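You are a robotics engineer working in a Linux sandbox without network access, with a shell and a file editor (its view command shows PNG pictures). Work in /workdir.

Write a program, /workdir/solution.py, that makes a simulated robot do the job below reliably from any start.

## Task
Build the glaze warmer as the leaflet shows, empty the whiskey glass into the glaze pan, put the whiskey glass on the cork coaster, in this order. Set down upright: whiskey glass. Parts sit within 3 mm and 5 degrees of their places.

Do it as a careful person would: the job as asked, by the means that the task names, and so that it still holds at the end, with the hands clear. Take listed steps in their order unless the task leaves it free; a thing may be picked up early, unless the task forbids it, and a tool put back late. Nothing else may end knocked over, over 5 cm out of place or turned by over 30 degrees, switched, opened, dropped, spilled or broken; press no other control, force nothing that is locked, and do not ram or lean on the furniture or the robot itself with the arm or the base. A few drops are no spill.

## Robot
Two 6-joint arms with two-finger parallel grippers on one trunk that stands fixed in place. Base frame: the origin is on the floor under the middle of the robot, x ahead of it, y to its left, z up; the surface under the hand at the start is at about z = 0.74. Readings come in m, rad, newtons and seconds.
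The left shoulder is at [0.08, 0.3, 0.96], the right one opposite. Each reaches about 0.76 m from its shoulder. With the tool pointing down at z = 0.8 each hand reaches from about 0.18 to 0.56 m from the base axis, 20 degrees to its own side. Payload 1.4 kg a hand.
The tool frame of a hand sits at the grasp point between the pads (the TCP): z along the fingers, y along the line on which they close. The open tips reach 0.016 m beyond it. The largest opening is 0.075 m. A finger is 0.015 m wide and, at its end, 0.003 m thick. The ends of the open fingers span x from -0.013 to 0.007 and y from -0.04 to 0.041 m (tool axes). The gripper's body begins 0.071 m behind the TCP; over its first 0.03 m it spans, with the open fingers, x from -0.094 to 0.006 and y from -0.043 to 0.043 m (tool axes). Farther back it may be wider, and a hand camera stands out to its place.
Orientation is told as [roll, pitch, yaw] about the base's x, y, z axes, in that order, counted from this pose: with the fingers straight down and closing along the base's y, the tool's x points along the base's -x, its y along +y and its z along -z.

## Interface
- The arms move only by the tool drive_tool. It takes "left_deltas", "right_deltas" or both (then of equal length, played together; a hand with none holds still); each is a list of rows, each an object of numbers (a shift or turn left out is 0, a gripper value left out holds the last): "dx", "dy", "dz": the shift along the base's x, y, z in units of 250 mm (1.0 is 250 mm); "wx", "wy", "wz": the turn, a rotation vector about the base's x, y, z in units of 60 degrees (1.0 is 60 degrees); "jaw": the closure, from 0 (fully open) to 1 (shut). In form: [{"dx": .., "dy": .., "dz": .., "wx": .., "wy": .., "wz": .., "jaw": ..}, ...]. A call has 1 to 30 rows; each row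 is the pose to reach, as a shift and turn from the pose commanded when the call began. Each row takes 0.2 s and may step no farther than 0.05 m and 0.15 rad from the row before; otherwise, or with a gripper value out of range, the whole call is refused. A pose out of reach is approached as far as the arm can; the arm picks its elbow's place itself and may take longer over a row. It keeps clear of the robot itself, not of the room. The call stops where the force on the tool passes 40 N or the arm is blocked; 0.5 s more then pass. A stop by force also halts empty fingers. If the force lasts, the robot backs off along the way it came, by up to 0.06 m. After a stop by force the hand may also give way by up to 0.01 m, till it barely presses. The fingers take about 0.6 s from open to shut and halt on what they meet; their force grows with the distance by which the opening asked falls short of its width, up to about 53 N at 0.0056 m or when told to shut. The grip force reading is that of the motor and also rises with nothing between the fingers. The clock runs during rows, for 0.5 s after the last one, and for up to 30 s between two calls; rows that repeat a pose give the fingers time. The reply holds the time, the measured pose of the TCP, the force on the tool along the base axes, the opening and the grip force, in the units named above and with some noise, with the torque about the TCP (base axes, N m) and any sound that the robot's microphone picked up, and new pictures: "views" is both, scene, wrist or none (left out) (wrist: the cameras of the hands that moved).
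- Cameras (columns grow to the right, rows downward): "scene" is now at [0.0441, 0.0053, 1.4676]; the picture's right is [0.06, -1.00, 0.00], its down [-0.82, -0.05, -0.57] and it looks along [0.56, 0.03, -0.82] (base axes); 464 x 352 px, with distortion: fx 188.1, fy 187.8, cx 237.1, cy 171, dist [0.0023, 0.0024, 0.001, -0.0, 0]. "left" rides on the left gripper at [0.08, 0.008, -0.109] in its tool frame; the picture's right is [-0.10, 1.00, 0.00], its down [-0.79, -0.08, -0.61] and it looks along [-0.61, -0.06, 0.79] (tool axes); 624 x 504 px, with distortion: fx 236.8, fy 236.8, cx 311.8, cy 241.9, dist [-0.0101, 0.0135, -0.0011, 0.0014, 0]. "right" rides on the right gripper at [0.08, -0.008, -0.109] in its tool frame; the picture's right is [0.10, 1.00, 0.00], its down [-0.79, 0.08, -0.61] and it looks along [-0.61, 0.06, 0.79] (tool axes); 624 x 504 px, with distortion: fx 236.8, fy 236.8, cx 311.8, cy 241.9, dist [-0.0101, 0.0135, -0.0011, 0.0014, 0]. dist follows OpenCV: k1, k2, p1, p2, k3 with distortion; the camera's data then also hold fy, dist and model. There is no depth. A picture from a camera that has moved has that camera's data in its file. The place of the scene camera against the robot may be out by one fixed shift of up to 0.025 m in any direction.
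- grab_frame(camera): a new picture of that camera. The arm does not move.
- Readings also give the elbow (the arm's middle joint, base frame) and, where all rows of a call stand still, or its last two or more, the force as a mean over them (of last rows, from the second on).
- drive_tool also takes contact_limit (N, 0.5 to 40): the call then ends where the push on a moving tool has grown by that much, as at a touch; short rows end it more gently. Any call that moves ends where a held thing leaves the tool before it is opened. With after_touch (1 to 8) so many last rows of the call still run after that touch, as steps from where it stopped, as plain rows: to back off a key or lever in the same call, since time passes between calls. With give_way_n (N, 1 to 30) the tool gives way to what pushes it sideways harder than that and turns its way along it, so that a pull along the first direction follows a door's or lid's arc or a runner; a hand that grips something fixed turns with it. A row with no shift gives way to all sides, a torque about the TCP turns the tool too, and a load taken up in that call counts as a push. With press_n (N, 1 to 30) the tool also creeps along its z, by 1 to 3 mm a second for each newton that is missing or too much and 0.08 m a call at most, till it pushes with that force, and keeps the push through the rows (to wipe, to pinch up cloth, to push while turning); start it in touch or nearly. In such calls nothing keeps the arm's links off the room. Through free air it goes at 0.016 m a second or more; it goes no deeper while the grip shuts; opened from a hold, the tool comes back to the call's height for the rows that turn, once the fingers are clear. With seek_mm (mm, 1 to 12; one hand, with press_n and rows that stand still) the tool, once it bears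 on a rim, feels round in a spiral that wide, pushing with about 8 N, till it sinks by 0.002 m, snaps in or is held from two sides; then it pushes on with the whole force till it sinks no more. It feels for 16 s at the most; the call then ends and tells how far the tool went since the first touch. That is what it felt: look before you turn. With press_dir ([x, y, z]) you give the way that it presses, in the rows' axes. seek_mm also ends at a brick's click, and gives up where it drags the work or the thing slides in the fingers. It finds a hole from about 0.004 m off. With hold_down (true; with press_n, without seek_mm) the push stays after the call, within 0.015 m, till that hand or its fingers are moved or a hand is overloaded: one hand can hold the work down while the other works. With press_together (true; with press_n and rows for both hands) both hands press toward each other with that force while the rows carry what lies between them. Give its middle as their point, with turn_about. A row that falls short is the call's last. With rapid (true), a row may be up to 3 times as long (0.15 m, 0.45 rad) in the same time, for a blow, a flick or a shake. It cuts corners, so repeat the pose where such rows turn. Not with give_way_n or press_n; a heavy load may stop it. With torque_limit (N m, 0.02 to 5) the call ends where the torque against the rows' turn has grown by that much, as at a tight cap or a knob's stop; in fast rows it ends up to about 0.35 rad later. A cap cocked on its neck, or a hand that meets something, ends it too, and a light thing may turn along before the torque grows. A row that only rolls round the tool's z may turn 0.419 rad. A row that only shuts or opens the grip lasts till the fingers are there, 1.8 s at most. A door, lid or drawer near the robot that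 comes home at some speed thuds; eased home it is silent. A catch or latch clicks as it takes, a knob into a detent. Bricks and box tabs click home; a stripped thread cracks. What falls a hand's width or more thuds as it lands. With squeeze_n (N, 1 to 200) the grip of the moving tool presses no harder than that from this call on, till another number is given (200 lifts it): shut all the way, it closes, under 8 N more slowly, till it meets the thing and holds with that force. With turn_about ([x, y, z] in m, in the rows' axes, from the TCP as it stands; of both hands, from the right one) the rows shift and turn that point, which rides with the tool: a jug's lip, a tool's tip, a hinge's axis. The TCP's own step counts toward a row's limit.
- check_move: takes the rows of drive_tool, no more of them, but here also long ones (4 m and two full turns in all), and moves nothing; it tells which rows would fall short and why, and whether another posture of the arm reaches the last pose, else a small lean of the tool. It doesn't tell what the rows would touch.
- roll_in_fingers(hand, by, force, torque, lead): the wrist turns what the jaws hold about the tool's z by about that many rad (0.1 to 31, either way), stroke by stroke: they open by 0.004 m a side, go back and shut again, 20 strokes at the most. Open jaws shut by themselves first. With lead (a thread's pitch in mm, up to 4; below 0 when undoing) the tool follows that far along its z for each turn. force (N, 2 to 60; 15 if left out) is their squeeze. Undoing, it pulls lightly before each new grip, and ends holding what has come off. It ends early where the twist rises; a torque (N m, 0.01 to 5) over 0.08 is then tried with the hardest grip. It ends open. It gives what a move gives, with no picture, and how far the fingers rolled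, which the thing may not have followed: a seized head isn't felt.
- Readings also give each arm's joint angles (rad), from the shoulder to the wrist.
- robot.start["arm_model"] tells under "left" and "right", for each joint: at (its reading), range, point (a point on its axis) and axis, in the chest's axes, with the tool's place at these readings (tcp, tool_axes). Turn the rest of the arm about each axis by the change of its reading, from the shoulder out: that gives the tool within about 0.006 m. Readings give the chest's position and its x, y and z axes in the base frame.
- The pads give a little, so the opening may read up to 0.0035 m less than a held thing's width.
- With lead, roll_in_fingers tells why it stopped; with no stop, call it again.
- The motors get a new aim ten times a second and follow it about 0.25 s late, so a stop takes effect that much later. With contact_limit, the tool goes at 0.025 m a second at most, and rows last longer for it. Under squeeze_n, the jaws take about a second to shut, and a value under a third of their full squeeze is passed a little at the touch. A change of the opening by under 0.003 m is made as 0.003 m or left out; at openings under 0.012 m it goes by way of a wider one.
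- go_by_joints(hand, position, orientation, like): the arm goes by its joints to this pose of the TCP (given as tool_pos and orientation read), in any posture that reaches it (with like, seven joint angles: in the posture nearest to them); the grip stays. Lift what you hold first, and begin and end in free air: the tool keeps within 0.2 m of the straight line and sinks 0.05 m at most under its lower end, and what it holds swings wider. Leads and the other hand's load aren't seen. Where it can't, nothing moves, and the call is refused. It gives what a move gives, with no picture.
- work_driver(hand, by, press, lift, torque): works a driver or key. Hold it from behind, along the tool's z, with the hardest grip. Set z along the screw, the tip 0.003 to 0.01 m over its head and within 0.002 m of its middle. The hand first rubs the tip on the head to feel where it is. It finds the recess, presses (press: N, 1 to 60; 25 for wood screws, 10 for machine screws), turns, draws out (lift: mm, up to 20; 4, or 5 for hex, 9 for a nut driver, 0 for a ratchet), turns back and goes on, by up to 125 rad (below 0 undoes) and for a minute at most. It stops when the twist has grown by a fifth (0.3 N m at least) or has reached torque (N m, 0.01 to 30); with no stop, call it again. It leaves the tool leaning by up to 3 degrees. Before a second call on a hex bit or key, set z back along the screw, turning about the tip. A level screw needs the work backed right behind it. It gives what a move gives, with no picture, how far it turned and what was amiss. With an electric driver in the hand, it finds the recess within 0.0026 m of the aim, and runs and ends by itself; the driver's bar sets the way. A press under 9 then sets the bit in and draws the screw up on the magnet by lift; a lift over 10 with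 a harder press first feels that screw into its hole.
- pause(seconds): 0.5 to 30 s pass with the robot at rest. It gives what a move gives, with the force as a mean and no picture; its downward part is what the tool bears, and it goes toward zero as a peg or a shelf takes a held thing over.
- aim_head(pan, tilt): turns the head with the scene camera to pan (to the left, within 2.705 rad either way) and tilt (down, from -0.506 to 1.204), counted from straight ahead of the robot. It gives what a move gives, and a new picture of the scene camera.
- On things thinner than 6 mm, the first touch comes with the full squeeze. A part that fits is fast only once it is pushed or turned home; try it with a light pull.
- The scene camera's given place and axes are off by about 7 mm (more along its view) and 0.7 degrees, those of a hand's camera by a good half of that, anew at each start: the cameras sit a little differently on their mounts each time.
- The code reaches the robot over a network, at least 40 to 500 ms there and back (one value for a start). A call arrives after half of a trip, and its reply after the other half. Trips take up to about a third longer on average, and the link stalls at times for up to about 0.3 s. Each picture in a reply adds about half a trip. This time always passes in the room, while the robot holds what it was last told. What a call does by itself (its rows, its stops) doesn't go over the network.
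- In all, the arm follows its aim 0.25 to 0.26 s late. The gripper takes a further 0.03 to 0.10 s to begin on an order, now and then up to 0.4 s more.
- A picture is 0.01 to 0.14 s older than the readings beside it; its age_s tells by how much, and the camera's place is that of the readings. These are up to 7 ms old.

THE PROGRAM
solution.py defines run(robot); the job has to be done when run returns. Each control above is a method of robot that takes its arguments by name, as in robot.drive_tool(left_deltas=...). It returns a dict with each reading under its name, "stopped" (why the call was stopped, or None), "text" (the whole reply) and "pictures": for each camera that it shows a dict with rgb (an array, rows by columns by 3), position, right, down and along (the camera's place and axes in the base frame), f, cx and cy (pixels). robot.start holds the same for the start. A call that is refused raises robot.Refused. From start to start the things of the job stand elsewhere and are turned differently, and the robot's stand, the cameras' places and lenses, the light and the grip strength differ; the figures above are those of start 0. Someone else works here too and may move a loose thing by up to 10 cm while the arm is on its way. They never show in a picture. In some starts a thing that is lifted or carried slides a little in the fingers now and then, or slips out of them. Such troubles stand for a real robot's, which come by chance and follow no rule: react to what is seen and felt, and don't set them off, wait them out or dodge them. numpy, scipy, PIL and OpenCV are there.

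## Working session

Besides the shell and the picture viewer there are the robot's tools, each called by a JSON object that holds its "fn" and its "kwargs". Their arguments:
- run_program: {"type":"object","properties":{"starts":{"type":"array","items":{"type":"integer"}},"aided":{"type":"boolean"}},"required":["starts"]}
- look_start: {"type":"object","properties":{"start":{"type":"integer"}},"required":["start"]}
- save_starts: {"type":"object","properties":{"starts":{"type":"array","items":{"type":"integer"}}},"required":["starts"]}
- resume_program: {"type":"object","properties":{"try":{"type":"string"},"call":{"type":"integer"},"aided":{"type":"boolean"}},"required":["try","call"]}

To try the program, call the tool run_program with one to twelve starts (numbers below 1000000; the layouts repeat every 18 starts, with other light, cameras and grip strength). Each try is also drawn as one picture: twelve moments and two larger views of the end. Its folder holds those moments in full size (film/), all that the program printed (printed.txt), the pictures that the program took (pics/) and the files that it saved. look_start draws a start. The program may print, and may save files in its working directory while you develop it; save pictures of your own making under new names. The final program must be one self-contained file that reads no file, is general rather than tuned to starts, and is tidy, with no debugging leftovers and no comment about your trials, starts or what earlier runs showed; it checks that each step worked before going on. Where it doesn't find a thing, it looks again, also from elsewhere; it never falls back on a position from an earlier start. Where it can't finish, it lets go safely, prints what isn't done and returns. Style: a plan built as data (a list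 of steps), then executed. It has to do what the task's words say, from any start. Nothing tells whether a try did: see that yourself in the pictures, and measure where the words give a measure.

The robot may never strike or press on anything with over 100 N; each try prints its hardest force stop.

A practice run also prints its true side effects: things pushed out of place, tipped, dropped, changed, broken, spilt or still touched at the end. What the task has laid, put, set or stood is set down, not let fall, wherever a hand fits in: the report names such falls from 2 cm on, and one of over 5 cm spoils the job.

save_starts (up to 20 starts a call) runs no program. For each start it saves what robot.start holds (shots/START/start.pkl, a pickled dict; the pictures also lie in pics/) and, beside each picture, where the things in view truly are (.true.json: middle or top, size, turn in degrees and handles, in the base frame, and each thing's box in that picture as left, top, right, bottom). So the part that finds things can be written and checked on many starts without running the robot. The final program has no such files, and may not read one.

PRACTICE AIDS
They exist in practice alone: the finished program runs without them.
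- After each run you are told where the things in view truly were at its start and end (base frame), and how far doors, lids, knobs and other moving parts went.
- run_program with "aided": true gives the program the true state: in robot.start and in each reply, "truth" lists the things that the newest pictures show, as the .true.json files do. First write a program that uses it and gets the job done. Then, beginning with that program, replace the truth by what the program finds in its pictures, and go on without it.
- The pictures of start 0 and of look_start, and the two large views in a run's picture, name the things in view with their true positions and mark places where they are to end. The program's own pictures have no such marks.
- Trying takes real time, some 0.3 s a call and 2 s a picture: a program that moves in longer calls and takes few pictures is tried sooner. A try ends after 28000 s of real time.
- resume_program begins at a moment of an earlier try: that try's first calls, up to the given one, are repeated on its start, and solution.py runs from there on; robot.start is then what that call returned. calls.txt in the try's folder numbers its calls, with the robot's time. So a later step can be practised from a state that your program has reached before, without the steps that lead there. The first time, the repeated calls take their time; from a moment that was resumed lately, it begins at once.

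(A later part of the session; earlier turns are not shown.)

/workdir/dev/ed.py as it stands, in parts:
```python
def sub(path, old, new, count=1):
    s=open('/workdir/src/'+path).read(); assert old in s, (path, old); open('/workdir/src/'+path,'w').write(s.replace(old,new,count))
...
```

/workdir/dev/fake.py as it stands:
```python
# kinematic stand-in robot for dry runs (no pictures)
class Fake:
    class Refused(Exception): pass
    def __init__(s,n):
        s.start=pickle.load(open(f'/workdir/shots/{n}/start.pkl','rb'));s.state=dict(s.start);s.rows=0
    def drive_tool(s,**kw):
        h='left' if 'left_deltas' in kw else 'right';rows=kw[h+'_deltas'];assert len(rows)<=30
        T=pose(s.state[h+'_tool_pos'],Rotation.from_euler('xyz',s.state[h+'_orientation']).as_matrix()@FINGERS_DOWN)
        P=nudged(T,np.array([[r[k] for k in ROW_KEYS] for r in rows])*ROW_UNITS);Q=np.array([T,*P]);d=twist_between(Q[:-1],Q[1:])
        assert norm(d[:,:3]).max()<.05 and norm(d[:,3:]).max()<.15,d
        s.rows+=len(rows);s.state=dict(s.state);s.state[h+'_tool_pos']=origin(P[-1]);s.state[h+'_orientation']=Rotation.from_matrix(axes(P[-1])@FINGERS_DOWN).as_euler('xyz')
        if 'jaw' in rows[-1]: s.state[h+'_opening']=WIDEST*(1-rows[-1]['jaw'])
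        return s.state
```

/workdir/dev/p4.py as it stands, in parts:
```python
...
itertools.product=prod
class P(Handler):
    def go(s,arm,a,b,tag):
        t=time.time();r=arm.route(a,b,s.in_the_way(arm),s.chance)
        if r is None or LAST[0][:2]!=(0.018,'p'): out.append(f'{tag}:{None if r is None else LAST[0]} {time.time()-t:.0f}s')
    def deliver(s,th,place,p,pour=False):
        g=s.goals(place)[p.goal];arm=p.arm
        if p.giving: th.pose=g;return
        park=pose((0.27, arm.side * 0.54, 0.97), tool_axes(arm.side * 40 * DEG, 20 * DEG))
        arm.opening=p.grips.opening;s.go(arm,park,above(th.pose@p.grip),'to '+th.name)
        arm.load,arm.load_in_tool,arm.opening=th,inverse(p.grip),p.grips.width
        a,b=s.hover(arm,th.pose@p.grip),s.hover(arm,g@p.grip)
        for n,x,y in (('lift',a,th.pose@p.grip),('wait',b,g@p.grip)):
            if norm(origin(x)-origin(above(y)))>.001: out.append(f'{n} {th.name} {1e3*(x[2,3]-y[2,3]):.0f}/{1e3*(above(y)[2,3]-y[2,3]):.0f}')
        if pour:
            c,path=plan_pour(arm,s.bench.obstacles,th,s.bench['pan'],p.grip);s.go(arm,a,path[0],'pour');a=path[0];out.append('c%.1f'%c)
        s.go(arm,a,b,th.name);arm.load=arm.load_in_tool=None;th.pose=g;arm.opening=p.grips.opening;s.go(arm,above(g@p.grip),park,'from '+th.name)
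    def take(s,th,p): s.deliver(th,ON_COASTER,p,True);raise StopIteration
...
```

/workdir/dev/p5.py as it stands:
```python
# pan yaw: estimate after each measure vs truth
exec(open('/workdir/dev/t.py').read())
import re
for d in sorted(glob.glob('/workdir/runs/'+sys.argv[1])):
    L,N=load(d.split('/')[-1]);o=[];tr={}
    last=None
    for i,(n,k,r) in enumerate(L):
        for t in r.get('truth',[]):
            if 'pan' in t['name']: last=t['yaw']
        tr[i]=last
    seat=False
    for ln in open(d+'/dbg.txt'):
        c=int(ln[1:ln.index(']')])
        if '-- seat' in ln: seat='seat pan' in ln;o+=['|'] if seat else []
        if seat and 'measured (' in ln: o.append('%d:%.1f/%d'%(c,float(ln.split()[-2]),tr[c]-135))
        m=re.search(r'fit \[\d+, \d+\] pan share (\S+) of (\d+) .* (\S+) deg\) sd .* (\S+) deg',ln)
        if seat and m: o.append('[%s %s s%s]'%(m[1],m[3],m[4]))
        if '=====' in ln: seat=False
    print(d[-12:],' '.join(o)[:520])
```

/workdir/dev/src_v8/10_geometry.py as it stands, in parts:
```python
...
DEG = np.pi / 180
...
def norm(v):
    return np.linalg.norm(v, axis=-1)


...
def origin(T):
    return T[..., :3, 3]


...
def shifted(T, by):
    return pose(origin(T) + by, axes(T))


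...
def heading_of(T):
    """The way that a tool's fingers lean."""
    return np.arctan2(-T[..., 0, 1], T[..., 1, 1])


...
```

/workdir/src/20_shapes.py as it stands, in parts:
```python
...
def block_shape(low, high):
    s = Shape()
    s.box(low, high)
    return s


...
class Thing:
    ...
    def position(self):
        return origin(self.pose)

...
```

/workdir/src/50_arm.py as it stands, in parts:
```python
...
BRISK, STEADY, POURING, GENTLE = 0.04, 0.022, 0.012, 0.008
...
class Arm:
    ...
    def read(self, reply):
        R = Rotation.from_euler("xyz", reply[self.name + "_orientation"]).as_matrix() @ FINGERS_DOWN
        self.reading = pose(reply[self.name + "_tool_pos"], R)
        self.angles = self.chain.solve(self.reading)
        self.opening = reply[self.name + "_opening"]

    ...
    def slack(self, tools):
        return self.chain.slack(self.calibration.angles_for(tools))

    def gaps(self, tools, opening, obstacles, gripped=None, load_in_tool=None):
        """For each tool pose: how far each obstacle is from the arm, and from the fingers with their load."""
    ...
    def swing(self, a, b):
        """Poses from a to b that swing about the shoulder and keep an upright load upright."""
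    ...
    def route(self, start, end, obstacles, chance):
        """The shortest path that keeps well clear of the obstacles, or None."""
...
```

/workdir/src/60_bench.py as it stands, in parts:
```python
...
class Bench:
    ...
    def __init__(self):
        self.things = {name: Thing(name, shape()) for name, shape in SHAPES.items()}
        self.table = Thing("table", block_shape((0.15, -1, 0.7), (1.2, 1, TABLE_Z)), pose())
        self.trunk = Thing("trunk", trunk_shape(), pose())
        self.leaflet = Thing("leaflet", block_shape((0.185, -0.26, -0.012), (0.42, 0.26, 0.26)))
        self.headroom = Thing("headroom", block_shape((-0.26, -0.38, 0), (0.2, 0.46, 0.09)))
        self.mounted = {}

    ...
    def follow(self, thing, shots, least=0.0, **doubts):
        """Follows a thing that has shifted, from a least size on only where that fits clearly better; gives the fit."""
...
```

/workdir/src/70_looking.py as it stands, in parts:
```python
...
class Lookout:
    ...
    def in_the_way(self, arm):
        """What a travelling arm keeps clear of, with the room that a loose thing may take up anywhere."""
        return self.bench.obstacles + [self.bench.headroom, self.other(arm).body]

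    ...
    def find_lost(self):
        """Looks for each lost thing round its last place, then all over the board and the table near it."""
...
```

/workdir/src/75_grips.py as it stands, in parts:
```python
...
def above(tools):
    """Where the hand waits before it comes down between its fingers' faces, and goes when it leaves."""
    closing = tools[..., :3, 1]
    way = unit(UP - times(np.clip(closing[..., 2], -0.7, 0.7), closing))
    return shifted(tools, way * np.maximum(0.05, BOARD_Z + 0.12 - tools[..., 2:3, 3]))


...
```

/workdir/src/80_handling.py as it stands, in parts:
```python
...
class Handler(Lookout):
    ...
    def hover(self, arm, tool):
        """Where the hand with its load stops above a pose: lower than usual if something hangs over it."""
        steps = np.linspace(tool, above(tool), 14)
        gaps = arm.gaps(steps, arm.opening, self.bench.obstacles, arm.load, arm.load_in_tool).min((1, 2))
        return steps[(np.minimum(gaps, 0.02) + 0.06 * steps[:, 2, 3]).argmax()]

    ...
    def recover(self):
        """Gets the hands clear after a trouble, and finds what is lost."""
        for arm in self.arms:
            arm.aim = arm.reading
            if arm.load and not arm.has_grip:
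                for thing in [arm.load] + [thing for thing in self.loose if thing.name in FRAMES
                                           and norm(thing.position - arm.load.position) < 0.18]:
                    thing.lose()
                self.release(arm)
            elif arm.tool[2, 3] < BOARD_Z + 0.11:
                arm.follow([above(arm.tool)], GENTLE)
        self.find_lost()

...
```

```bash
cd /workdir; cat src/30_vision.py
```

```text
# ----------------------------------------------------------------------------------------- vision

def white_balanced(rgb):
    """The picture with its palest bright parts made grey and given a set brightness."""
    pixels = rgb[::4, ::4].reshape(-1, 3).astype(np.float32)
    pixels = pixels[pixels.mean(1) >= np.percentile(pixels.mean(1), 70)]
    warmth = (pixels[:, 0] - pixels[:, 2]) / (pixels.sum(1) + 1)
    white = np.median(pixels[warmth <= np.percentile(warmth, 30)], axis=0)
    return rgb.astype(np.float32) * (220 / np.maximum(white, 60))


class Shot:
    """A picture with its lens and the best known pose of its camera."""

    def __init__(self, picture):
        self.image = white_balanced(np.asarray(picture["rgb"]))
        self.pose = pose(picture["position"], orthonormal(np.c_[picture["right"], picture["down"], picture["along"]]))
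        self.focal = np.array([picture["f"], picture.get("fy", picture["f"])])
        self.centre = np.array([picture["cx"], picture["cy"]])
        self.lens = np.array(picture.get("dist", np.zeros(5)), float)
        self.size = np.array(self.image.shape[1::-1])
        self.covered = np.zeros(self.image.shape[:2], np.uint8)
        self.in_front = []
        self.sure = False

    @property
    def eye(self):
        return origin(self.pose)

    def project(self, points):
        v = (points - self.eye) @ axes(self.pose)
        depth = np.maximum(v[..., 2], 1e-3)
        x, y = np.clip(v[..., 0] / depth, -3, 3), np.clip(v[..., 1] / depth, -3, 3)
        k1, k2, p1, p2, k3 = self.lens
        r = np.minimum(x * x + y * y, 4)
        gain = 1 + r * (k1 + r * (k2 + r * k3))
        flat = np.stack([x * gain + 2 * p1 * x * y + p2 * (r + 2 * x * x),
                         y * gain + 2 * p2 * x * y + p1 * (r + 2 * y * y)], -1)
        return flat * self.focal + self.centre

    def shows(self, pixels):
        inside = ((pixels > 3) & (pixels < self.size - 4)).all(-1)
        index = np.clip(np.rint(pixels), 0, self.size - 1).astype(int)
        return inside & (self.covered[index[..., 1], index[..., 0]] == 0)

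    def cover_gripper(self, tool, side, opening):
        """Leaves out the pixels that the hand's own fingers and body take up."""
        body = np.array([[0.005, y, -0.060] for y in (-0.05, 0.05)])
        for outline in (*finger_outlines(side, opening), body):
            pixels = self.project(carry(tool, outline))
            down = pixels[[0, -1]] * [1, 0] + [0, self.size[1]]
            cv2.fillPoly(self.covered, [np.rint(np.vstack([pixels, down[::-1]])).astype(np.int32)], 1)
        self.covered = cv2.dilate(self.covered, np.ones((7, 7), np.uint8))

    def normals(self, edges, at):
        """Pixels of the edge samples at these points and the unit normals that point inwards."""
        pixels = self.project(at)
        along = unit(self.project(at + 1e-4 * edges[..., ALONG]) - pixels)
        normal = along[..., ::-1] * [-1, 1]
        inward = self.project(at + 1e-4 * edges[..., INWARD]) - pixels
        return pixels, normal * np.where((normal * inward).sum(-1) < 0, -1, 1)[..., None]

    def visible_edges(self, things, scenery=()):
        """The things' edge samples that face the camera and that nothing hides; foreshortened ones count less."""
        tables = []
        for thing in things:
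            eye = carry(inverse(thing.pose), self.eye)
            edges = thing.shape.edges_from(eye)
            view = unit(eye - edges[:, AT])
            edges[:, WEIGHT] *= np.minimum(norm(np.cross(view, edges[:, ALONG])) / 0.55, 1) ** 3
            edges = edges[((view * edges[:, FACE]).sum(1) > 0.08) & ((view * edges[:, OTHER_FACE]).sum(1) > 0)]
            edges = carry_edges(thing.pose, edges[~thing.shape.hides(edges[:, AT], eye, -0.0025, thing.shape.shading)])
            edges = edges[self.shows(self.project(edges[:, AT]))]
            for other in [*scenery, *self.in_front]:
                if other is not thing and other.pose is not None and len(edges):
                    back = inverse(other.pose)
                    points = carry(back, edges[:, AT])
                    touching = other.shape.distance(points) < 0.003
                    margin = np.where(touching, -0.0015, 0.002)[:, None]
                    edges = edges[~other.shape.hides(points, carry(back, self.eye), margin)]
            tables.append(edges)
        return np.vstack(tables)

    def colours(self, pixels):
        pixels = pixels.astype(np.float32)
        return cv2.remap(self.image, pixels[..., 0], pixels[..., 1], cv2.INTER_LINEAR,
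                         borderMode=cv2.BORDER_REPLICATE)

    def contrast_across(self, edges, pixels, normals, reach):
        """The wanted contrast at each half pixel along each normal, from -reach to reach."""
        middle = pixels[:, None] + normals[:, None] * np.arange(-reach - 1, reach + 1.1, 0.5)[:, None]
        along = (normals[:, ::-1] * [-1, 1])[:, None]
        profile = sum(self.colours(middle + k * along) for k in (-1, 0, 1)) / 3
        return contrast(profile[:, 4:] - profile[:, :-4], edges[:, None, COLOUR]) * self.shows(middle[:, 2:-2])

    def pixel_rates(self, at, normals, pivot):
        """How far each sample moves along its normal per unit of a twist about the pivot."""
        moves = self.project(at[:, None] + 1e-5 * np.eye(3)) - self.project(at)[:, None]
        rates = (moves * normals[:, None]).sum(-1) / 1e-5
        return np.c_[rates, np.cross(at - pivot, rates)]


def contrast(change, colour):
    return np.where(colour.any(-1), (change * colour).sum(-1), norm(change) / 1.7)


def nearest_edges(strength, reach):
    """Offset of the best matching edge along each normal, and how clear that edge is (0 to 1)."""
    offsets, middle = np.arange(-reach, reach + 0.1, 0.5), strength[:, 1:-1]
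    peaks = (middle >= strength[:, :-2]) & (middle > strength[:, 2:]) & (middle > 4)
    merit = peaks * np.sqrt(np.abs(middle)) * np.exp(-(offsets[1:-1] / reach) ** 2)
    best, rows = merit.argmax(1) + 1, np.arange(len(strength))
    a, b, c = (strength[rows, best + k] for k in (-1, 0, 1))
    offset = offsets[best] + np.clip(0.25 * (a - c) / np.minimum(a - 2 * b + c, -1e-6), -0.25, 0.25)
    return offset, peaks.any(1) * np.clip(b / 12, 0, 1)


class Fit:
    """A twist found in pictures, its covariance, and the weight of edges in view and matched."""

    def __init__(self, twist, covariance, in_view=0.0, matched=0.0):
        self.twist, self.covariance, self.in_view, self.matched = twist, covariance, in_view, matched

    @property
    def share(self):
        return self.matched / max(self.in_view, 1e-9)

    @property
    def merit(self):
        return 1.3 * self.matched - 0.3 * self.in_view

    def holds(self, share=0.5, matched=15):
        return self.share >= share and self.matched >= matched

    def fails(self, share=0.35):
        """Whether the thing should show well and does not."""
        return self.in_view > 30 and self.share < share


def fit_edges(mover, shots, things, scenery, prior):
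    """Moves one thing, or the camera of one shot, until the edges lie on those in the pictures."""
    start, sign = mover.pose, -1 if isinstance(mover, Shot) else 1
    stiffness = np.linalg.inv(prior)

    def sample(twist, reach):
        mover.pose = nudged(start, twist)
        parts = [(np.zeros(0), np.zeros((0, 6)), np.zeros((0, 4 * reach + 1)))]
        for shot in shots:
            edges = shot.visible_edges(things, scenery)
            if len(edges):
                pixels, normals = shot.normals(edges, edges[:, AT])
                parts.append((edges[:, WEIGHT], sign * shot.pixel_rates(edges[:, AT], normals, origin(mover.pose)),
                              shot.contrast_across(edges, pixels, normals, reach)))
        return [np.concatenate(column) for column in zip(*parts)]

    def refine(twist):
        result = Fit(twist, prior)
        for reach in (4, 3, 2, 2):
            worth, rates, strength = sample(twist, reach)
            if len(worth) < 6:
                return Fit(twist, prior)
            offset, clarity = nearest_edges(strength, reach)
            step = np.zeros(6)
            for _ in range(4):
                weight = worth * clarity / (1 + ((offset - rates @ step) * 3 / reach) ** 2) ** 2
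                information = rates.T @ (rates * weight[:, None]) + stiffness
                step = np.linalg.solve(information, rates.T @ (weight * offset) - stiffness @ twist)
            twist = twist + step
            close = np.exp(-((offset - rates @ step) / 1.1) ** 4) * clarity
            result = Fit(twist, np.linalg.inv(information), worth.sum(), close @ worth)
        return result

    best, root = refine(np.zeros(6)), np.linalg.cholesky(prior)
    for scale in (1, 0.5, 0.25):
        twists, wander = likely_twists(sample, best.twist * (scale < 1), scale * root)
        best = max([best, *map(refine, twists)], key=lambda fit: fit.merit - 0.5 * fit.twist @ stiffness @ fit.twist)
        if wander < 6:
            break
    mover.pose = nudged(start, best.twist)
    return best


def likely_twists(sample, centre, root):
    """Starting points for a fit, from draws round a twist, and how many pixels those draws wander."""
    rates = (sample(centre, 1)[1] @ root).astype(np.float32)
    if len(rates) < 6:
        return [], 0
    wander = float(np.sqrt(np.mean((rates ** 2).sum(1))))
    reach = int(np.clip(4 * wander, 6, 90))
    worth, _, strength = sample(centre, reach)
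    merit = (np.sqrt(np.clip(strength / 40, 0, 1)) * worth[:, None]).astype(np.float32)
    rng = np.random.default_rng(0)
    draws, width = rng.normal(0, 1.3, (2500, 6)), 0.35
    while True:
        blurred = cv2.GaussianBlur(merit, (0, 1), max(1.0, 2 * width * wander))
        index = np.clip(2 * (draws @ rates.T + reach) + 0.5, 0, 4 * reach).astype(int)
        score = blurred[np.arange(len(worth)), index].sum(1) - 0.15 * (draws ** 2).sum(1)
        draws = draws[np.argsort(-score)]
        if width * wander < 0.5:
            break
        draws = np.repeat(draws[:100], 15, axis=0) + rng.normal(0, 0.8 * width, (1500, 6))
        width *= 0.65
    picks = []
    for draw in draws[:400]:
        if len(picks) < 3 and all(np.sqrt(np.mean((rates @ (draw - p)) ** 2)) > 1.2 for p in picks):
            picks.append(draw)
    return [centre + root @ draw for draw in picks], wander


def edge_votes(shot, thing, poses, blur):
    """For a thing at poses that are close and turned alike: the contrast on its edges, and their weight."""
    middle = poses[len(poses) // 2]
    edges = shot.visible_edges([Thing(thing.name, thing.shape, middle)])
    edges = edges[::1 + len(edges) // 70 * (len(poses) > 1)]
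    if not len(edges):
        return np.zeros((2, len(poses)))
    normals = blur * shot.normals(edges, edges[:, AT])[1]
    pixels = shot.project(edges[:, AT] + (origin(poses) - origin(middle))[:, None])
    across, along = (contrast(shot.colours(pixels + step) - shot.colours(pixels - step), edges[:, COLOUR])
                     for step in (normals, normals[:, ::-1] * [-1, 1]))
    votes, weight = np.clip((across - 0.5 * np.abs(along)) / 25, 0, 1), edges[:, WEIGHT] * shot.shows(pixels)
    if thing.shape.tint is not None:
        inside = shot.colours(pixels + 2 * normals)
        votes *= np.clip(inside @ thing.shape.tint / (0.1 * inside.sum(-1) + 5), 0, 1)
    return np.array([(votes * weight).sum(1), weight.sum(1)])


def likely_poses(shots, thing, poses, count, blur=1.5):
    """The best few of the given poses for a thing, well apart."""
    cells = np.floor((origin(poses) - origin(poses).min(0))[:, :2] / max(0.06, 0.025 * blur ** 2))
    kinds = np.c_[cells, np.round(axes(poses).reshape(-1, 9) / 0.035)] + 0.0
    _, group, sizes = np.unique(kinds, axis=0, return_inverse=True, return_counts=True)
    tally = np.zeros((2, len(poses)))
    for members in np.split(np.argsort(group.ravel(), kind="stable"), np.cumsum(sizes)[:-1]):
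        tally[:, members] = sum(edge_votes(shot, thing, poses[members], blur) for shot in shots)
    score = tally[0] / (tally[1] + 0.3 * tally[1].max() + 1e-9)
    found = []
    for _ in range(count):
        found.append(poses[score.argmax()])
        score[norm(origin(poses) - origin(found[-1])) < 0.02] = -1
    return found


class Brass:
    """The brass that a picture shows within a cloud of points, apart from that of known things."""

    def __init__(self, shot, known, cloud):
        _, green, blue = np.moveaxis(shot.image, -1, 0)
        brass = np.clip(((green - blue) / (np.minimum(green + blue, 250) + 15) - 0.38) / 0.07, -1, 1)
        blind = shot.covered.copy()
        for thing in known:
            pixels = shot.project(carry(thing.pose, thing.shape.skin(0.002)))
            column, row = np.rint(pixels[shot.shows(pixels)]).astype(int).T
            blind[row, column] = 1
        self.shot, self.map = shot, brass * (1 - cv2.dilate(blind, np.ones((3, 3), np.uint8)))
        self.in_cloud = self.at(cloud, 1.5)
        self.behind = 3 * cloud[self.in_cloud > 0.6][:40] - 2 * shot.eye

    def at(self, points, blur):
        """Whether points show as brass (1) or not (-1); 0 where the picture cannot tell."""
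        pixels = np.clip(self.shot.project(points) + 1.5, 0, self.shot.size + 1).astype(int)
        return np.pad(cv2.GaussianBlur(self.map, (0, 0), blur), 1)[pixels[..., 1], pixels[..., 0]]

    def match(self, poses, blur):
        """How well a side frame at each pose keeps to the brass, ends with it, and covers all of it."""
        core, halo = (self.at(carry(poses, points), blur) for points in (FRAME_CORE, FRAME_HALO))
        eyes, behind = carry(inverse(poses), self.shot.eye), carry(inverse(poses), self.behind)
        covered = FRAME_BLOCK.hides(behind.reshape(-1, 3), np.repeat(eyes, len(self.behind), 0), 0.001 * blur)
        facing = np.abs(unit(eyes)[:, 1])
        return core.mean(1) - facing * np.maximum(halo, 0).mean(1) + covered.reshape(len(poses), -1).sum(1) / 40


def brass_poses(shots, known, middle, half, count):
    """The few poses within a box in which a side frame best matches the brass in the pictures."""
    chance, centre = np.random.default_rng(0), pose(UP * FRAME_HEIGHT / 2)
    cloud = middle + chance.uniform(-1, 1, (int(np.prod(half) * 2e8), 3)) * half
    views = [Brass(shot, known, cloud) for shot in shots]

    def match(poses, blur):
        sunk = np.maximum(TABLE_Z - carry(poses, FRAME_CORE)[..., 2].min(1), 0)
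        return sum(view.match(poses, blur) for view in views) - 1000 * sunk

    cloud = cloud[np.argsort(-sum(view.in_cloud for view in views))[:3000]]
    R = Rotation.from_quat(chance.normal(size=(40000, 4))).as_matrix()
    poses = pose(chance.choice(cloud, len(R)), R) @ pose(-chance.choice(FRAME_CORE, len(R)))
    scores = match(poses, 4)
    for stage, width in enumerate(np.geomspace(1, 0.15, 12)):
        poses = poses[np.argsort(-scores)[:500 - 30 * stage]]
        steps = chance.normal(0, width * np.repeat([0.006, 0.15], 3), (14, len(poses), 6))
        tries = np.concatenate([poses[None], nudged(poses @ centre, steps) @ inverse(centre)])
        scores = match(tries.reshape(-1, 4, 4), 1 + 3 * width).reshape(len(tries), -1)
        poses, scores = tries[scores.argmax(0), np.arange(len(poses))], scores.max(0)
    for _ in range(count):
        best = poses[scores.argmax()]
        scores[FRAME_BLOCK.distance(carry(inverse(best) @ poses, FRAME_CORE)).max(1) < 0.004] = -np.inf
        yield best


def spun(T, degrees):
    """Poses turned about their own upright axis by each of the angles."""
    return (T[..., None, :, :] @ upright(yaw=np.array(degrees) * DEG)).reshape(-1, 4, 4)


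def grid(centre, half_x, half_y, pitch):
    x, y = np.meshgrid(np.arange(-half_x, half_x + 1e-9, pitch), np.arange(-half_y, half_y + 1e-9, pitch))
    return centre + np.c_[x.ravel(), y.ravel(), np.zeros(x.size)]
```

```bash
cd /workdir; python3 - <<'EOF'
exec(open('/workdir/dev/ed.py').read())
sub('80_handling.py', '''        if max(norm(error[:2]) + 0.0005, error[2], norm(drift[:2])) > place.tolerance + 0.0005 \\
                or norm(error[3:]) > 3 * DEG:
''', '''        off = max(norm(error[:2]), error[2] - 0.0005, norm(drift[:2]) - 0.0005)
        if off > place.tolerance or norm(error[3:]) > 3 * DEG:
''')
EOF
export OMP_NUM_THREADS=1 OPENBLAS_NUM_THREADS=1; ./build.sh dev/full.py; (timeout 550 python3 dev/p4.py "[6,7,53,61]+list(range(0,6))" > /tmp/a.txt 2>&1 &  timeout 550 python3 dev/p4.py "range(8,18)" > /tmp/b.txt 2>&1; wait); cat /tmp/a.txt /tmp/b.txt
```

```text
6  lift glass 49/64 | pour:(0.018, 'r', 's') 2s | c0.3
7  lift glass 39/64 | pour:(0.018, 'r', 's') 2s | c0.4
53 glass to glass:(0.018, 'r', 's') 1s | lift glass 30/64 | pour:None 4s | c0.5
61 coaster lift glass 34/64 | pour:None 3s | c0.4
0  c0.4
1  c0.6
2  c0.6
3  c0.6
4  c0.3
5  c0.5
8  c0.6
9  c0.6
10  c0.8
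11  c0.5
12  c1.0
13  c0.3
14  c0.3
15  c0.8
16  c0.6
17  c0.4
```

```bash
cd /workdir; export OMP_NUM_THREADS=1 OPENBLAS_NUM_THREADS=1; sed -e 's/^        if r is None or LAST.*/        if r is None: dbg(s,arm,a,b)/' dev/p4.py > dev/p9.py; python3 - <<'EOF'
s=open('/workdir/dev/p9.py').read()
s=s.replace("class P(Handler):","""def dbg(s,arm,a,b):
    obs=s.in_the_way(arm)
    for tag,T in (('start',a),('end',b)):
        g=arm.gaps(T[None],arm.opening,obs,arm.load,arm.load_in_tool)[0]
        print(tag,arm.name,origin(T).round(3),'heading',round(heading_of(T)/DEG),'slack',arm.slack(T[None]).round(2),[(o.name,(1e3*x).round()) for o,x in zip(obs,g) if x.min()<0.03])
    print('pan',s.bench['pan'].position.round(3),'retries',[arm.route(a,b,obs,s.chance) is not None for _ in range(4)])
class P(Handler):""")
open('/workdir/dev/p9.py','w').write(s)
EOF
timeout 500 python3 dev/p9.py "[53,61]"
```

```text
start right [0.352 0.131 0.838] heading -20 slack [0.23] [('board', array([49., 30.])), ('base', array([149.,  27.])), ('plate', array([108.,  23.])), ('pan', array([22.,  9.])), ('trunk', array([ 20., 111.])), ('headroom', array([-41., -40.]))]
end right [ 0.486 -0.026  0.99 ] heading 90 slack [0.39] [('pan', array([118.,  21.]))]
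pan [0.452 0.015 0.835] retries [False, False, False, False]
53 glass lift glass 30/64 | c0.5
start right [0.422 0.025 0.842] heading 20 slack [0.87] [('pan', array([45., 21.])), ('headroom', array([-47., -36.]))]
end right [ 0.552 -0.138  0.99 ] heading 40 slack [0.67] [('pan', array([108.,  21.]))]
pan [ 0.552 -0.085  0.835] retries [False, False, False, False]
61 coaster lift glass 34/64 | c0.4
```

```bash
cd /workdir; export OMP_NUM_THREADS=1 OPENBLAS_NUM_THREADS=1; python3 - <<'EOF'
s=open('/workdir/dev/p9.py').read()
s=s.replace("    print('pan',s.bench","""    eg=arm.gaps(np.array([a,b]),arm.opening,obs,arm.load,arm.load_in_tool).min(0)
    for d in [(0,0,.02),(0,0,.05),(-.03,0,0),(.03,0,0),(0,.03,0),(0,-.03,0),(-.03,-.03,0),(-.04,-.04,.0),(-.04,.04,0),(-.04,-.04,.03),(-.04,-.04,.1)]:
        p=arm.swing(a,shifted(a,np.array(d)));g=arm.gaps(p,arm.opening,obs,arm.load,arm.load_in_tool).min(0)
        print(d,'slack %.2f'%arm.slack(p).min(),[(o.name,(1e3*x).round().tolist()) for o,x,e in zip(obs,g,eg) if (x<np.minimum(0.018,e-.001)).any()])
    print('pan',s.bench""").replace("[arm.route(a,b,obs,s.chance) is not None for _ in range(4)]","0")
open('/workdir/dev/p9.py','w').write(s)
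EOF
timeout 500 python3 dev/p9.py "[53,61]"
```

```text
start right [0.352 0.131 0.838] heading -20 slack [0.23] [('board', array([49., 30.])), ('base', array([149.,  27.])), ('plate', array([108.,  23.])), ('pan', array([22.,  9.])), ('trunk', array([ 20., 111.])), ('headroom', array([-41., -40.]))]
end right [ 0.486 -0.026  0.99 ] heading 90 slack [0.39] [('pan', array([118.,  21.]))]
(0, 0, 0.02) slack 0.20 [('pan', [22.0, 5.0])]
(0, 0, 0.05) slack 0.16 [('pan', [22.0, -2.0])]
(-0.03, 0, 0) slack 0.23 [('trunk', [-10.0, 81.0])]
(0.03, 0, 0) slack 0.19 [('plate', [83.0, 10.0]), ('pan', [0.0, -12.0])]
(0, 0.03, 0) slack -0.10 [('pan', [22.0, 3.0])]
(0, -0.03, 0) slack 0.23 [('base', [142.0, 13.0]), ('plate', [98.0, 8.0]), ('pan', [13.0, 2.0])]
(-0.03, -0.03, 0) slack 0.23 [('trunk', [-10.0, 81.0])]
(-0.04, -0.04, 0.0) slack 0.23 [('trunk', [-20.0, 71.0])]
(-0.04, 0.04, 0) slack -0.10 [('trunk', [-20.0, 71.0])]
(-0.04, -0.04, 0.03) slack 0.23 [('pan', [22.0, 7.0]), ('trunk', [-20.0, 78.0]), ('headroom', [-41.0, -45.0])]
(-0.04, -0.04, 0.1) slack 0.20 [('pan', [22.0, -8.0]), ('trunk', [1.0, 104.0])]
pan [0.452 0.015 0.835] retries 0
53 glass lift glass 30/64 | c0.5
start right [0.422 0.025 0.842] heading 20 slack [0.87] [('pan', array([45., 21.])), ('headroom', array([-47., -36.]))]
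end right [ 0.552 -0.138  0.99 ] heading 40 slack [0.67] [('pan', array([108.,  21.]))]
(0, 0, 0.02) slack 0.86 [('pan', [45.0, 8.0]), ('headroom', [-47.0, -44.0])]
(0, 0, 0.05) slack 0.85 [('pan', [45.0, -6.0]), ('headroom', [-47.0, -44.0])]
(-0.03, 0, 0) slack 0.79 []
(0.03, 0, 0) slack 0.82 [('plate', [81.0, 14.0]), ('pan', [23.0, 2.0])]
(0, 0.03, 0) slack 0.81 [('pan', [37.0, 8.0])]
(0, -0.03, 0) slack 0.77 []
(-0.03, -0.03, 0) slack 0.68 []
(-0.04, -0.04, 0.0) slack 0.62 []
(-0.04, 0.04, 0) slack 0.78 []
(-0.04, -0.04, 0.03) slack 0.65 [('pan', [45.0, 17.0]), ('headroom', [-47.0, -44.0])]
(-0.04, -0.04, 0.1) slack 0.78 [('pan', [45.0, 5.0]), ('headroom', [-47.0, -44.0])]
pan [ 0.552 -0.085  0.835] retries 0
61 coaster lift glass 34/64 | c0.4
```

```bash
cd /workdir; python3 - <<'EOF'
exec(open('/workdir/dev/ed.py').read())
sub('60_bench.py', "block_shape((-0.26, -0.38, 0), (0.2, 0.46, 0.09))", "block_shape((-0.26, -0.38, -0.2), (0.2, 0.46, 0.09))")
EOF
export OMP_NUM_THREADS=1 OPENBLAS_NUM_THREADS=1; ./build.sh dev/full.py; (timeout 550 python3 dev/p4.py "[6,7,53,61]+list(range(18,40))" > /tmp/a.txt 2>&1 &  timeout 550 python3 dev/p4.py "range(54,90)" > /tmp/b.txt 2>&1; wait); cat /tmp/a.txt /tmp/b.txt | grep -E "None|NONE|Error|'r'|0.005"; wc -l /tmp/a.txt /tmp/b.txt
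```

```text
6  lift glass 49/64 | pour:(0.018, 'r', 's') 2s | c0.3
7  lift glass 39/64 | pour:(0.018, 'r', 's') 1s | c0.4
53 glass to glass:(0.018, 'r', 's') 2s | lift glass 30/64 | pour:None 5s | c0.5
61 coaster lift glass 34/64 | pour:(0.018, 'r', 's') 2s | c0.4
24 can lift glass 49/64 | pour:(0.018, 'r', 's') 3s | c0.3
25 can lift glass 39/64 | pour:(0.018, 'r', 's') 2s | c0.4
55 coaster c0.6 | from glass:(0.018, 'r', 's') 1s
60 coaster lift glass 49/64 | pour:(0.018, 'r', 's') 3s | c0.3
61 coaster lift glass 34/64 | pour:(0.018, 'r', 's') 2s | c0.4
78 pan lift glass 49/64 | pour:(0.018, 'r', 's') 2s | c0.3
79 pan lift glass 39/64 | pour:(0.018, 'r', 's') 2s | c0.4
80 pan lift pan 54/58 | pan:(0.018, 'r', 's') 4s | c0.6
  26 /tmp/a.txt
  36 /tmp/b.txt
  62 total
```

```bash
cd /workdir; python3 - <<'EOF'
exec(open('/workdir/dev/ed.py').read())
sub('80_handling.py', "                arm.follow([above(arm.tool)], GENTLE)\n        self.find_lost()", "                arm.follow([self.hover(arm, arm.tool) if arm.load else above(arm.tool)], GENTLE)\n        self.find_lost()")
EOF
./build.sh dev/full.py; cp -r src dev/src_v9
```

```text
(no output)
```

{"fn": "run_program", "kwargs": {"starts": [217,218,220,221,215,223,222,231], "aided": true}}

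```text
start 217: the program ran to its end; ended at 631 s after 265 calls; force stops 0; side effects: none; picture: runs/024_start217/film.png
truly, at the start (base frame, m): fuel can middle [0.39, -0.183, 0.772], turned -121.0 degrees; side frame middle [0.408, -0.315, 0.797], turned 0.0 degrees; side frame middle [0.456, -0.315, 0.797], turned 0.0 degrees; top plate middle [0.612, -0.32, 0.774], turned -90.0 degrees; glaze pan middle [0.568, 0.05, 0.794], turned -180.0 degrees; whiskey glass middle [0.379, -0.008, 0.792], turned -100.0 degrees; cork coaster middle [0.42, 0.097, 0.755], turned -90.0 degrees; white prep board middle [0.542, -0.135, 0.754], turned -90.0 degrees; warmer base middle [0.602, -0.135, 0.76], turned -90.0 degrees
truly, at the end (base frame, m): side frame middle [0.602, -0.195, 0.8], turned 90.0 degrees; side frame middle [0.601, -0.075, 0.8], turned 90.0 degrees; top plate middle [0.601, -0.135, 0.837], turned -90.0 degrees; glaze pan middle [0.571, -0.105, 0.877], turned 135.0 degrees; whiskey glass middle [0.422, 0.096, 0.798], turned -171.0 degrees; cork coaster middle [0.42, 0.097, 0.755], turned -90.0 degrees
Trouble trying to set the pan between the plate's pins, handle to the near left: [190] the pan sits off its place
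calls 265 sim time 631.1 cpu 53.2

start 218: the program ran to its end; ended at 806 s after 284 calls; force stops 0; side effects: none; picture: runs/024_start218/film.png
truly, at the start (base frame, m): fuel can middle [0.382, -0.097, 0.772], turned -17.0 degrees; side frame middle [0.408, -0.265, 0.797], turned 0.0 degrees; side frame middle [0.456, -0.265, 0.797], turned 0.0 degrees; top plate middle [0.612, -0.27, 0.774], turned -90.0 degrees; glaze pan middle [0.568, 0.1, 0.794], turned -180.0 degrees; whiskey glass middle [0.407, -0.004, 0.792], turned -85.0 degrees; cork coaster middle [0.4, 0.117, 0.755], turned -4.0 degrees; white prep board middle [0.542, -0.085, 0.754], turned -90.0 degrees; warmer base middle [0.602, -0.085, 0.76], turned -90.0 degrees
truly, at the end (base frame, m): fuel can middle [0.603, -0.085, 0.778], turned -14.0 degrees; side frame middle [0.602, -0.145, 0.8], turned -90.0 degrees; side frame middle [0.602, -0.025, 0.8], turned -90.0 degrees; top plate middle [0.602, -0.085, 0.837], turned -90.0 degrees; glaze pan middle [0.57, -0.053, 0.877], turned 135.0 degrees; whiskey glass middle [0.401, 0.122, 0.798], turned -106.0 degrees; cork coaster middle [0.4, 0.117, 0.755], turned -4.0 degrees
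Trouble trying to set the pan between the plate's pins, handle to the near left: [192] the pan sits off its place
calls 284 sim time 805.8 cpu 60.0

start 220: the program ran to its end; ended at 651 s after 240 calls; force stops 0; side effects: none; picture: runs/024_start220/film.png
truly, at the start (base frame, m): fuel can middle [0.291, -0.041, 0.772], turned 88.0 degrees; side frame middle [0.308, -0.265, 0.797], turned 0.0 degrees; side frame middle [0.356, -0.265, 0.797], turned 0.0 degrees; top plate middle [0.512, -0.27, 0.774], turned -90.0 degrees; glaze pan middle [0.468, 0.1, 0.794], turned -180.0 degrees; whiskey glass middle [0.275, 0.059, 0.792], turned -56.0 degrees; cork coaster middle [0.287, 0.166, 0.755], turned -3.0 degrees; white prep board middle [0.442, -0.085, 0.754], turned -90.0 degrees; warmer base middle [0.502, -0.085, 0.76], turned -90.0 degrees; glaze warmer leaflet middle [0.748, -0.128, 0.873], turned -91.0 degrees
truly, at the end (base frame, m): fuel can middle [0.502, -0.085, 0.778], turned 67.0 degrees; side frame middle [0.502, -0.025, 0.8], turned -90.0 degrees; side frame middle [0.502, -0.146, 0.8], turned -90.0 degrees; top plate middle [0.502, -0.086, 0.837], turned -90.0 degrees; glaze pan middle [0.472, -0.055, 0.877], turned 135.0 degrees; whiskey glass middle [0.289, 0.167, 0.798], turned -53.0 degrees; cork coaster middle [0.287, 0.166, 0.755], turned -4.0 degrees
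   [60] STOPPED stopped in row 9 (right hand): the held thing left the tool; the commanded pose is now the measured one
Trouble trying to stand a side frame in the left holes: [60] the right hand was stopped: stopped in row 9 (right hand): the held thing left the tool; the commanded pose is now the measured one
calls 240 sim time 650.9 cpu 67.7

start 221: the program ran to its end; ended at 897 s after 336 calls; force stops 0; side effects: none; picture: runs/024_start221/film.png
truly, at the start (base frame, m): fuel can middle [0.427, 0.018, 0.772], turned 92.0 degrees; side frame middle [0.358, -0.215, 0.797], turned 0.0 degrees; side frame middle [0.406, -0.215, 0.797], turned 0.0 degrees; top plate middle [0.562, -0.22, 0.774], turned -90.0 degrees; glaze pan middle [0.518, 0.15, 0.794], turned -180.0 degrees; whiskey glass middle [0.338, 0.044, 0.792], turned 82.0 degrees; cork coaster middle [0.37, 0.197, 0.755], turned -90.0 degrees; white prep board middle [0.492, -0.035, 0.754], turned -90.0 degrees; warmer base middle [0.552, -0.035, 0.76], turned -90.0 degrees
truly, at the end (base frame, m): fuel can middle [0.552, -0.035, 0.778], turned 71.0 degrees; side frame middle [0.578, 0.068, 0.773], turned 77.0 degrees; side frame middle [0.539, 0.07, 0.767], turned 77.0 degrees; top plate middle [0.562, -0.22, 0.774], turned -90.0 degrees; glaze pan middle [0.518, 0.155, 0.794], turned -177.0 degrees; whiskey glass middle [0.338, 0.044, 0.792], turned 82.0 degrees; cork coaster middle [0.37, 0.197, 0.755], turned -90.0 degrees
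   [63] STOPPED stopped in row 6 (right hand): the held thing left the tool; the commanded pose is now the measured one
Trouble trying to stand a side frame in the left holes: [63] the right hand was stopped: stopped in row 6 (right hand): the held thing left the tool; the commanded pose is now the measured one
Trouble trying to stand a side frame in the left holes: [118] the near frame does not go into its place
Trouble trying to stand a side frame in the left holes: [150] the near frame does not go into its place
Trouble trying to stand a side frame in the left holes: [185] the near frame does not go into its place
Trouble trying to stand a side frame in the left holes: [215] the near frame does not go into its place
   [237] OUT OF REACH
Trouble trying to stand a side frame in the left holes: [258] the near frame does not go into its place
Trouble trying to stand a side frame in the left holes: [301] the near frame does not go into its place
Trouble trying to stand a side frame in the left holes: [331] the near frame does not go into its place
   [333] STOPPED stopped in row 10 (left hand): the force on the tool changed by as much as was asked; the commanded pose now lies on the row's line, as far along as the tool got
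Not done: stand a side frame in the left holes
Not done: stand a side frame in the right holes
Not done: lay the top plate on the frames' pegs
Not done: set the pan between the plate's pins, handle to the near left
Not done: see that the coaster lies level
Not done: empty the whiskey glass into the pan
Not done: set the whiskey glass on the coaster
calls 336 sim time 897.0 cpu 88.5

start 215: the program ran to its end; ended at 706 s after 256 calls; force stops 0; side effects: none; picture: runs/024_start215/film.png
truly, at the start (base frame, m): fuel can middle [0.317, -0.055, 0.772], turned -40.0 degrees; side frame middle [0.258, -0.165, 0.797], turned 0.0 degrees; side frame middle [0.306, -0.165, 0.797], turned 0.0 degrees; top plate middle [0.462, -0.17, 0.774], turned -90.0 degrees; glaze pan middle [0.418, 0.2, 0.794], turned -180.0 degrees; whiskey glass middle [0.289, 0.082, 0.792], turned 76.0 degrees; cork coaster middle [0.241, 0.227, 0.755], turned 27.0 degrees; warmer base middle [0.452, 0.015, 0.76], turned -90.0 degrees; white prep board middle [0.392, 0.015, 0.754], turned -90.0 degrees; glaze warmer leaflet middle [0.713, 0.025, 0.873], turned -82.0 degrees
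truly, at the end (base frame, m): side frame middle [0.452, 0.076, 0.8], turned 90.0 degrees; top plate middle [0.453, 0.015, 0.837], turned -90.0 degrees; glaze pan middle [0.42, 0.046, 0.877], turned 135.0 degrees; whiskey glass middle [0.241, 0.228, 0.798], turned 85.0 degrees; cork coaster middle [0.241, 0.227, 0.755], turned 27.0 degrees
   [89] STOPPED stopped in row 7 (left hand): the held thing left the tool; the commanded pose is now the measured one
Trouble trying to stand a side frame in the right holes: [89] the left hand was stopped: stopped in row 7 (left hand): the held thing left the tool; the commanded pose is now the measured one
   [173] STOPPED stopped in row 8 (left hand): the held thing left the tool; the commanded pose is now the measured one
Trouble trying to set the pan between the plate's pins, handle to the near left: [173] the left hand was stopped: stopped in row 8 (left hand): the held thing left the tool; the commanded pose is now the measured one
calls 256 sim time 705.8 cpu 68.5

start 223: the program ran to its end; ended at 549 s after 220 calls; force stops 0; side effects: none; picture: runs/024_start223/film.png
truly, at the start (base frame, m): fuel can middle [0.427, -0.11, 0.772], turned -16.0 degrees; side frame middle [0.358, -0.265, 0.797], turned 0.0 degrees; side frame middle [0.406, -0.265, 0.797], turned 0.0 degrees; top plate middle [0.562, -0.27, 0.774], turned -90.0 degrees; glaze pan middle [0.539, 0.161, 0.794], turned 91.0 degrees; whiskey glass middle [0.422, 0.025, 0.792], turned -105.0 degrees; cork coaster middle [0.363, 0.183, 0.755], turned 68.0 degrees; white prep board middle [0.492, -0.085, 0.754], turned -90.0 degrees; warmer base middle [0.552, -0.085, 0.76], turned -90.0 degrees
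truly, at the end (base frame, m): fuel can middle [0.553, -0.085, 0.778], turned -16.0 degrees; side frame middle [0.552, -0.145, 0.8], turned -90.0 degrees; side frame middle [0.552, -0.026, 0.8], turned -90.0 degrees; top plate middle [0.552, -0.086, 0.837], turned -90.0 degrees; glaze pan middle [0.521, -0.055, 0.877], turned 134.0 degrees; whiskey glass middle [0.365, 0.187, 0.798], turned -55.0 degrees; cork coaster middle [0.363, 0.183, 0.755], turned 68.0 degrees
calls 220 sim time 549.4 cpu 53.4

start 222: the program ran to its end; ended at 660 s after 242 calls; force stops 0; side effects: none; picture: runs/024_start222/film.png
truly, at the start (base frame, m): fuel can middle [0.308, -0.004, 0.772], turned 0.0 degrees; side frame middle [0.308, -0.215, 0.797], turned 0.0 degrees; side frame middle [0.356, -0.215, 0.797], turned 0.0 degrees; top plate middle [0.512, -0.22, 0.774], turned -90.0 degrees; glaze pan middle [0.5, 0.223, 0.794], turned 100.0 degrees; whiskey glass middle [0.366, 0.109, 0.792], turned -37.0 degrees; cork coaster middle [0.339, 0.23, 0.755], turned 143.0 degrees; white prep board middle [0.442, -0.035, 0.754], turned -90.0 degrees; warmer base middle [0.502, -0.035, 0.76], turned -90.0 degrees
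truly, at the end (base frame, m): side frame middle [0.502, 0.025, 0.8], turned 90.0 degrees; top plate middle [0.502, -0.035, 0.837], turned -90.0 degrees; glaze pan middle [0.471, -0.004, 0.877], turned 136.0 degrees; whiskey glass middle [0.338, 0.231, 0.798], turned 23.0 degrees; cork coaster middle [0.339, 0.23, 0.755], turned 143.0 degrees
   [55] STOPPED stopped in row 7 (right hand): the held thing left the tool; the commanded pose is now the measured one
Trouble trying to stand a side frame in the left holes: [55] the right hand was stopped: stopped in row 7 (right hand): the held thing left the tool; the commanded pose is now the measured one
calls 242 sim time 659.8 cpu 78.2

start 231: the program ran to its end; ended at 659 s after 246 calls; force stops 0; side effects: none; picture: runs/024_start231/film.png
truly, at the start (base frame, m): fuel can middle [0.456, -0.054, 0.772], turned -113.0 degrees; side frame middle [0.408, -0.165, 0.797], turned 0.0 degrees; side frame middle [0.456, -0.165, 0.797], turned 0.0 degrees; top plate middle [0.612, -0.17, 0.774], turned -90.0 degrees; glaze pan middle [0.568, 0.2, 0.794], turned -180.0 degrees; whiskey glass middle [0.382, 0.071, 0.792], turned -102.0 degrees; cork coaster middle [0.389, 0.217, 0.755], turned 66.0 degrees; white prep board middle [0.542, 0.015, 0.754], turned -90.0 degrees; warmer base middle [0.602, 0.015, 0.76], turned -90.0 degrees
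truly, at the end (base frame, m): fuel can middle [0.603, 0.014, 0.778], turned -73.0 degrees; side frame middle [0.602, -0.045, 0.8], turned -90.0 degrees; side frame middle [0.602, 0.075, 0.8], turned 90.0 degrees; top plate middle [0.602, 0.014, 0.837], turned -90.0 degrees; glaze pan middle [0.571, 0.045, 0.877], turned 136.0 degrees; whiskey glass middle [0.39, 0.217, 0.798], turned -103.0 degrees; cork coaster middle [0.389, 0.217, 0.755], turned 66.0 degrees
Trouble trying to stand a side frame in the right holes: [89] no longer in place: glass
calls 246 sim time 659.3 cpu 59.8
```

```bash
cd /workdir; python3 dev/stat.py 024; python3 dev/p5.py "runs/024*" 2>&1 | tail -20; grep -n "TROUBLE\|=====\|search\|-- seat" runs/024_start221/dbg.txt | cut -c1-200 | head -50
```

```text
024_start215 can 1.4/0/-0/0 frame+1 1.0/0/0/0 frame-1 0.0/0/0/0 plate 1.0/-0/0/0 pan 0.7/-0/0/0 glass 1.0/43/0
024_start217 can 0.0/0/0/0 frame+1 1.0/0/0/0 frame-1 0.0/0/0/0 plate 1.0/-0/0/0 pan 1.5/-0/0/0 glass 2.2/43/0
024_start218 can 1.0/0/0/0 frame+1 0.0/0/0/0 frame-1 0.0/0/0/0 plate 0.0/-0/0/0 pan 0.8/-0/0/0 glass 5.1/43/0
024_start220 can 0.0/0/-0/0 frame+1 0.0/0/0/0 frame-1 1.0/0/0/0 plate 1.0/-0/0/0 pan 2.1/-0/0/0 glass 2.2/43/0
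024_start221 can 0.0/0/-0/0 frame+1 46.8/-33/-13/107 frame-1 - plate 185.3/-63/0/0 pan 192.6/-83/48/0 glass 156.3/37/0
024_start222 can 0.0/0/0/0 frame+1 0.0/0/0/0 frame-1 0.0/0/0/0 plate 0.0/-0/0/0 pan 1.0/-0/1/0 glass 1.4/43/0
024_start223 can 1.0/0/0/0 frame+1 1.0/0/0/0 frame-1 0.0/0/0/0 plate 1.0/-0/0/0 pan 2.0/-0/-1/0 glass 4.5/43/0
024_start231 can 1.4/0/-0/0 frame+1 0.0/0/0/0 frame-1 0.0/0/0/0 plate 1.0/-0/0/0 pan 1.4/-0/1/0 glass 1.0/43/0
1:[2] ===== put the fuel can into the recess of the base t 4.4
7:[14] search can (array([0.4275, 0.025 , 0.7529]), 0, 0)
8:[14] search pan (array([0.5612, 0.1587, 0.752 ]), -179, 0)
9:[14] search glass (array([0.3383, 0.0495, 0.7526]), 0, 0)
10:[14] search coaster (array([0.3681, 0.2031, 0.7528]), 0, 0)
38:[26] -- seat can right grip z-lean 40
81:[44] ===== stand a side frame in the left holes t 133.1
108:[56] -- seat far frame right grip z-lean 40
120:[63] TROUBLE the right hand was stopped: stopped in row 6 (right hand): the held thing left the tool; the commanded pose is now the measured one
125:[72] search far frame (array([0.5556, 0.101 , 0.76  ]), 170, 77)
154:[85] -- seat near frame right grip z-lean 40
223:[118] TROUBLE the near frame does not go into its place
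224:[119] -- seat near frame right grip z-lean 40
289:[150] TROUBLE the near frame does not go into its place
290:[151] -- seat near frame right grip z-lean 36
359:[185] TROUBLE the near frame does not go into its place
360:[186] -- seat near frame right grip z-lean 36
423:[215] TROUBLE the near frame does not go into its place
424:[216] -- seat near frame right grip z-lean 34
503:[258] TROUBLE the near frame does not go into its place
524:[272] -- seat near frame left grip z-lean 67
596:[301] TROUBLE the near frame does not go into its place
597:[302] -- seat near frame left grip z-lean 60
667:[331] TROUBLE the near frame does not go into its place
668:[332] -- seat near frame left grip z-lean 62
669:[332] TROUBLE the left hand has no clear way
670:[333] TROUBLE the left hand was stopped: stopped in row 10 (left hand): the force on the tool changed by as much as was asked; the commanded pose now lies on the row's line, as far along as the to
```

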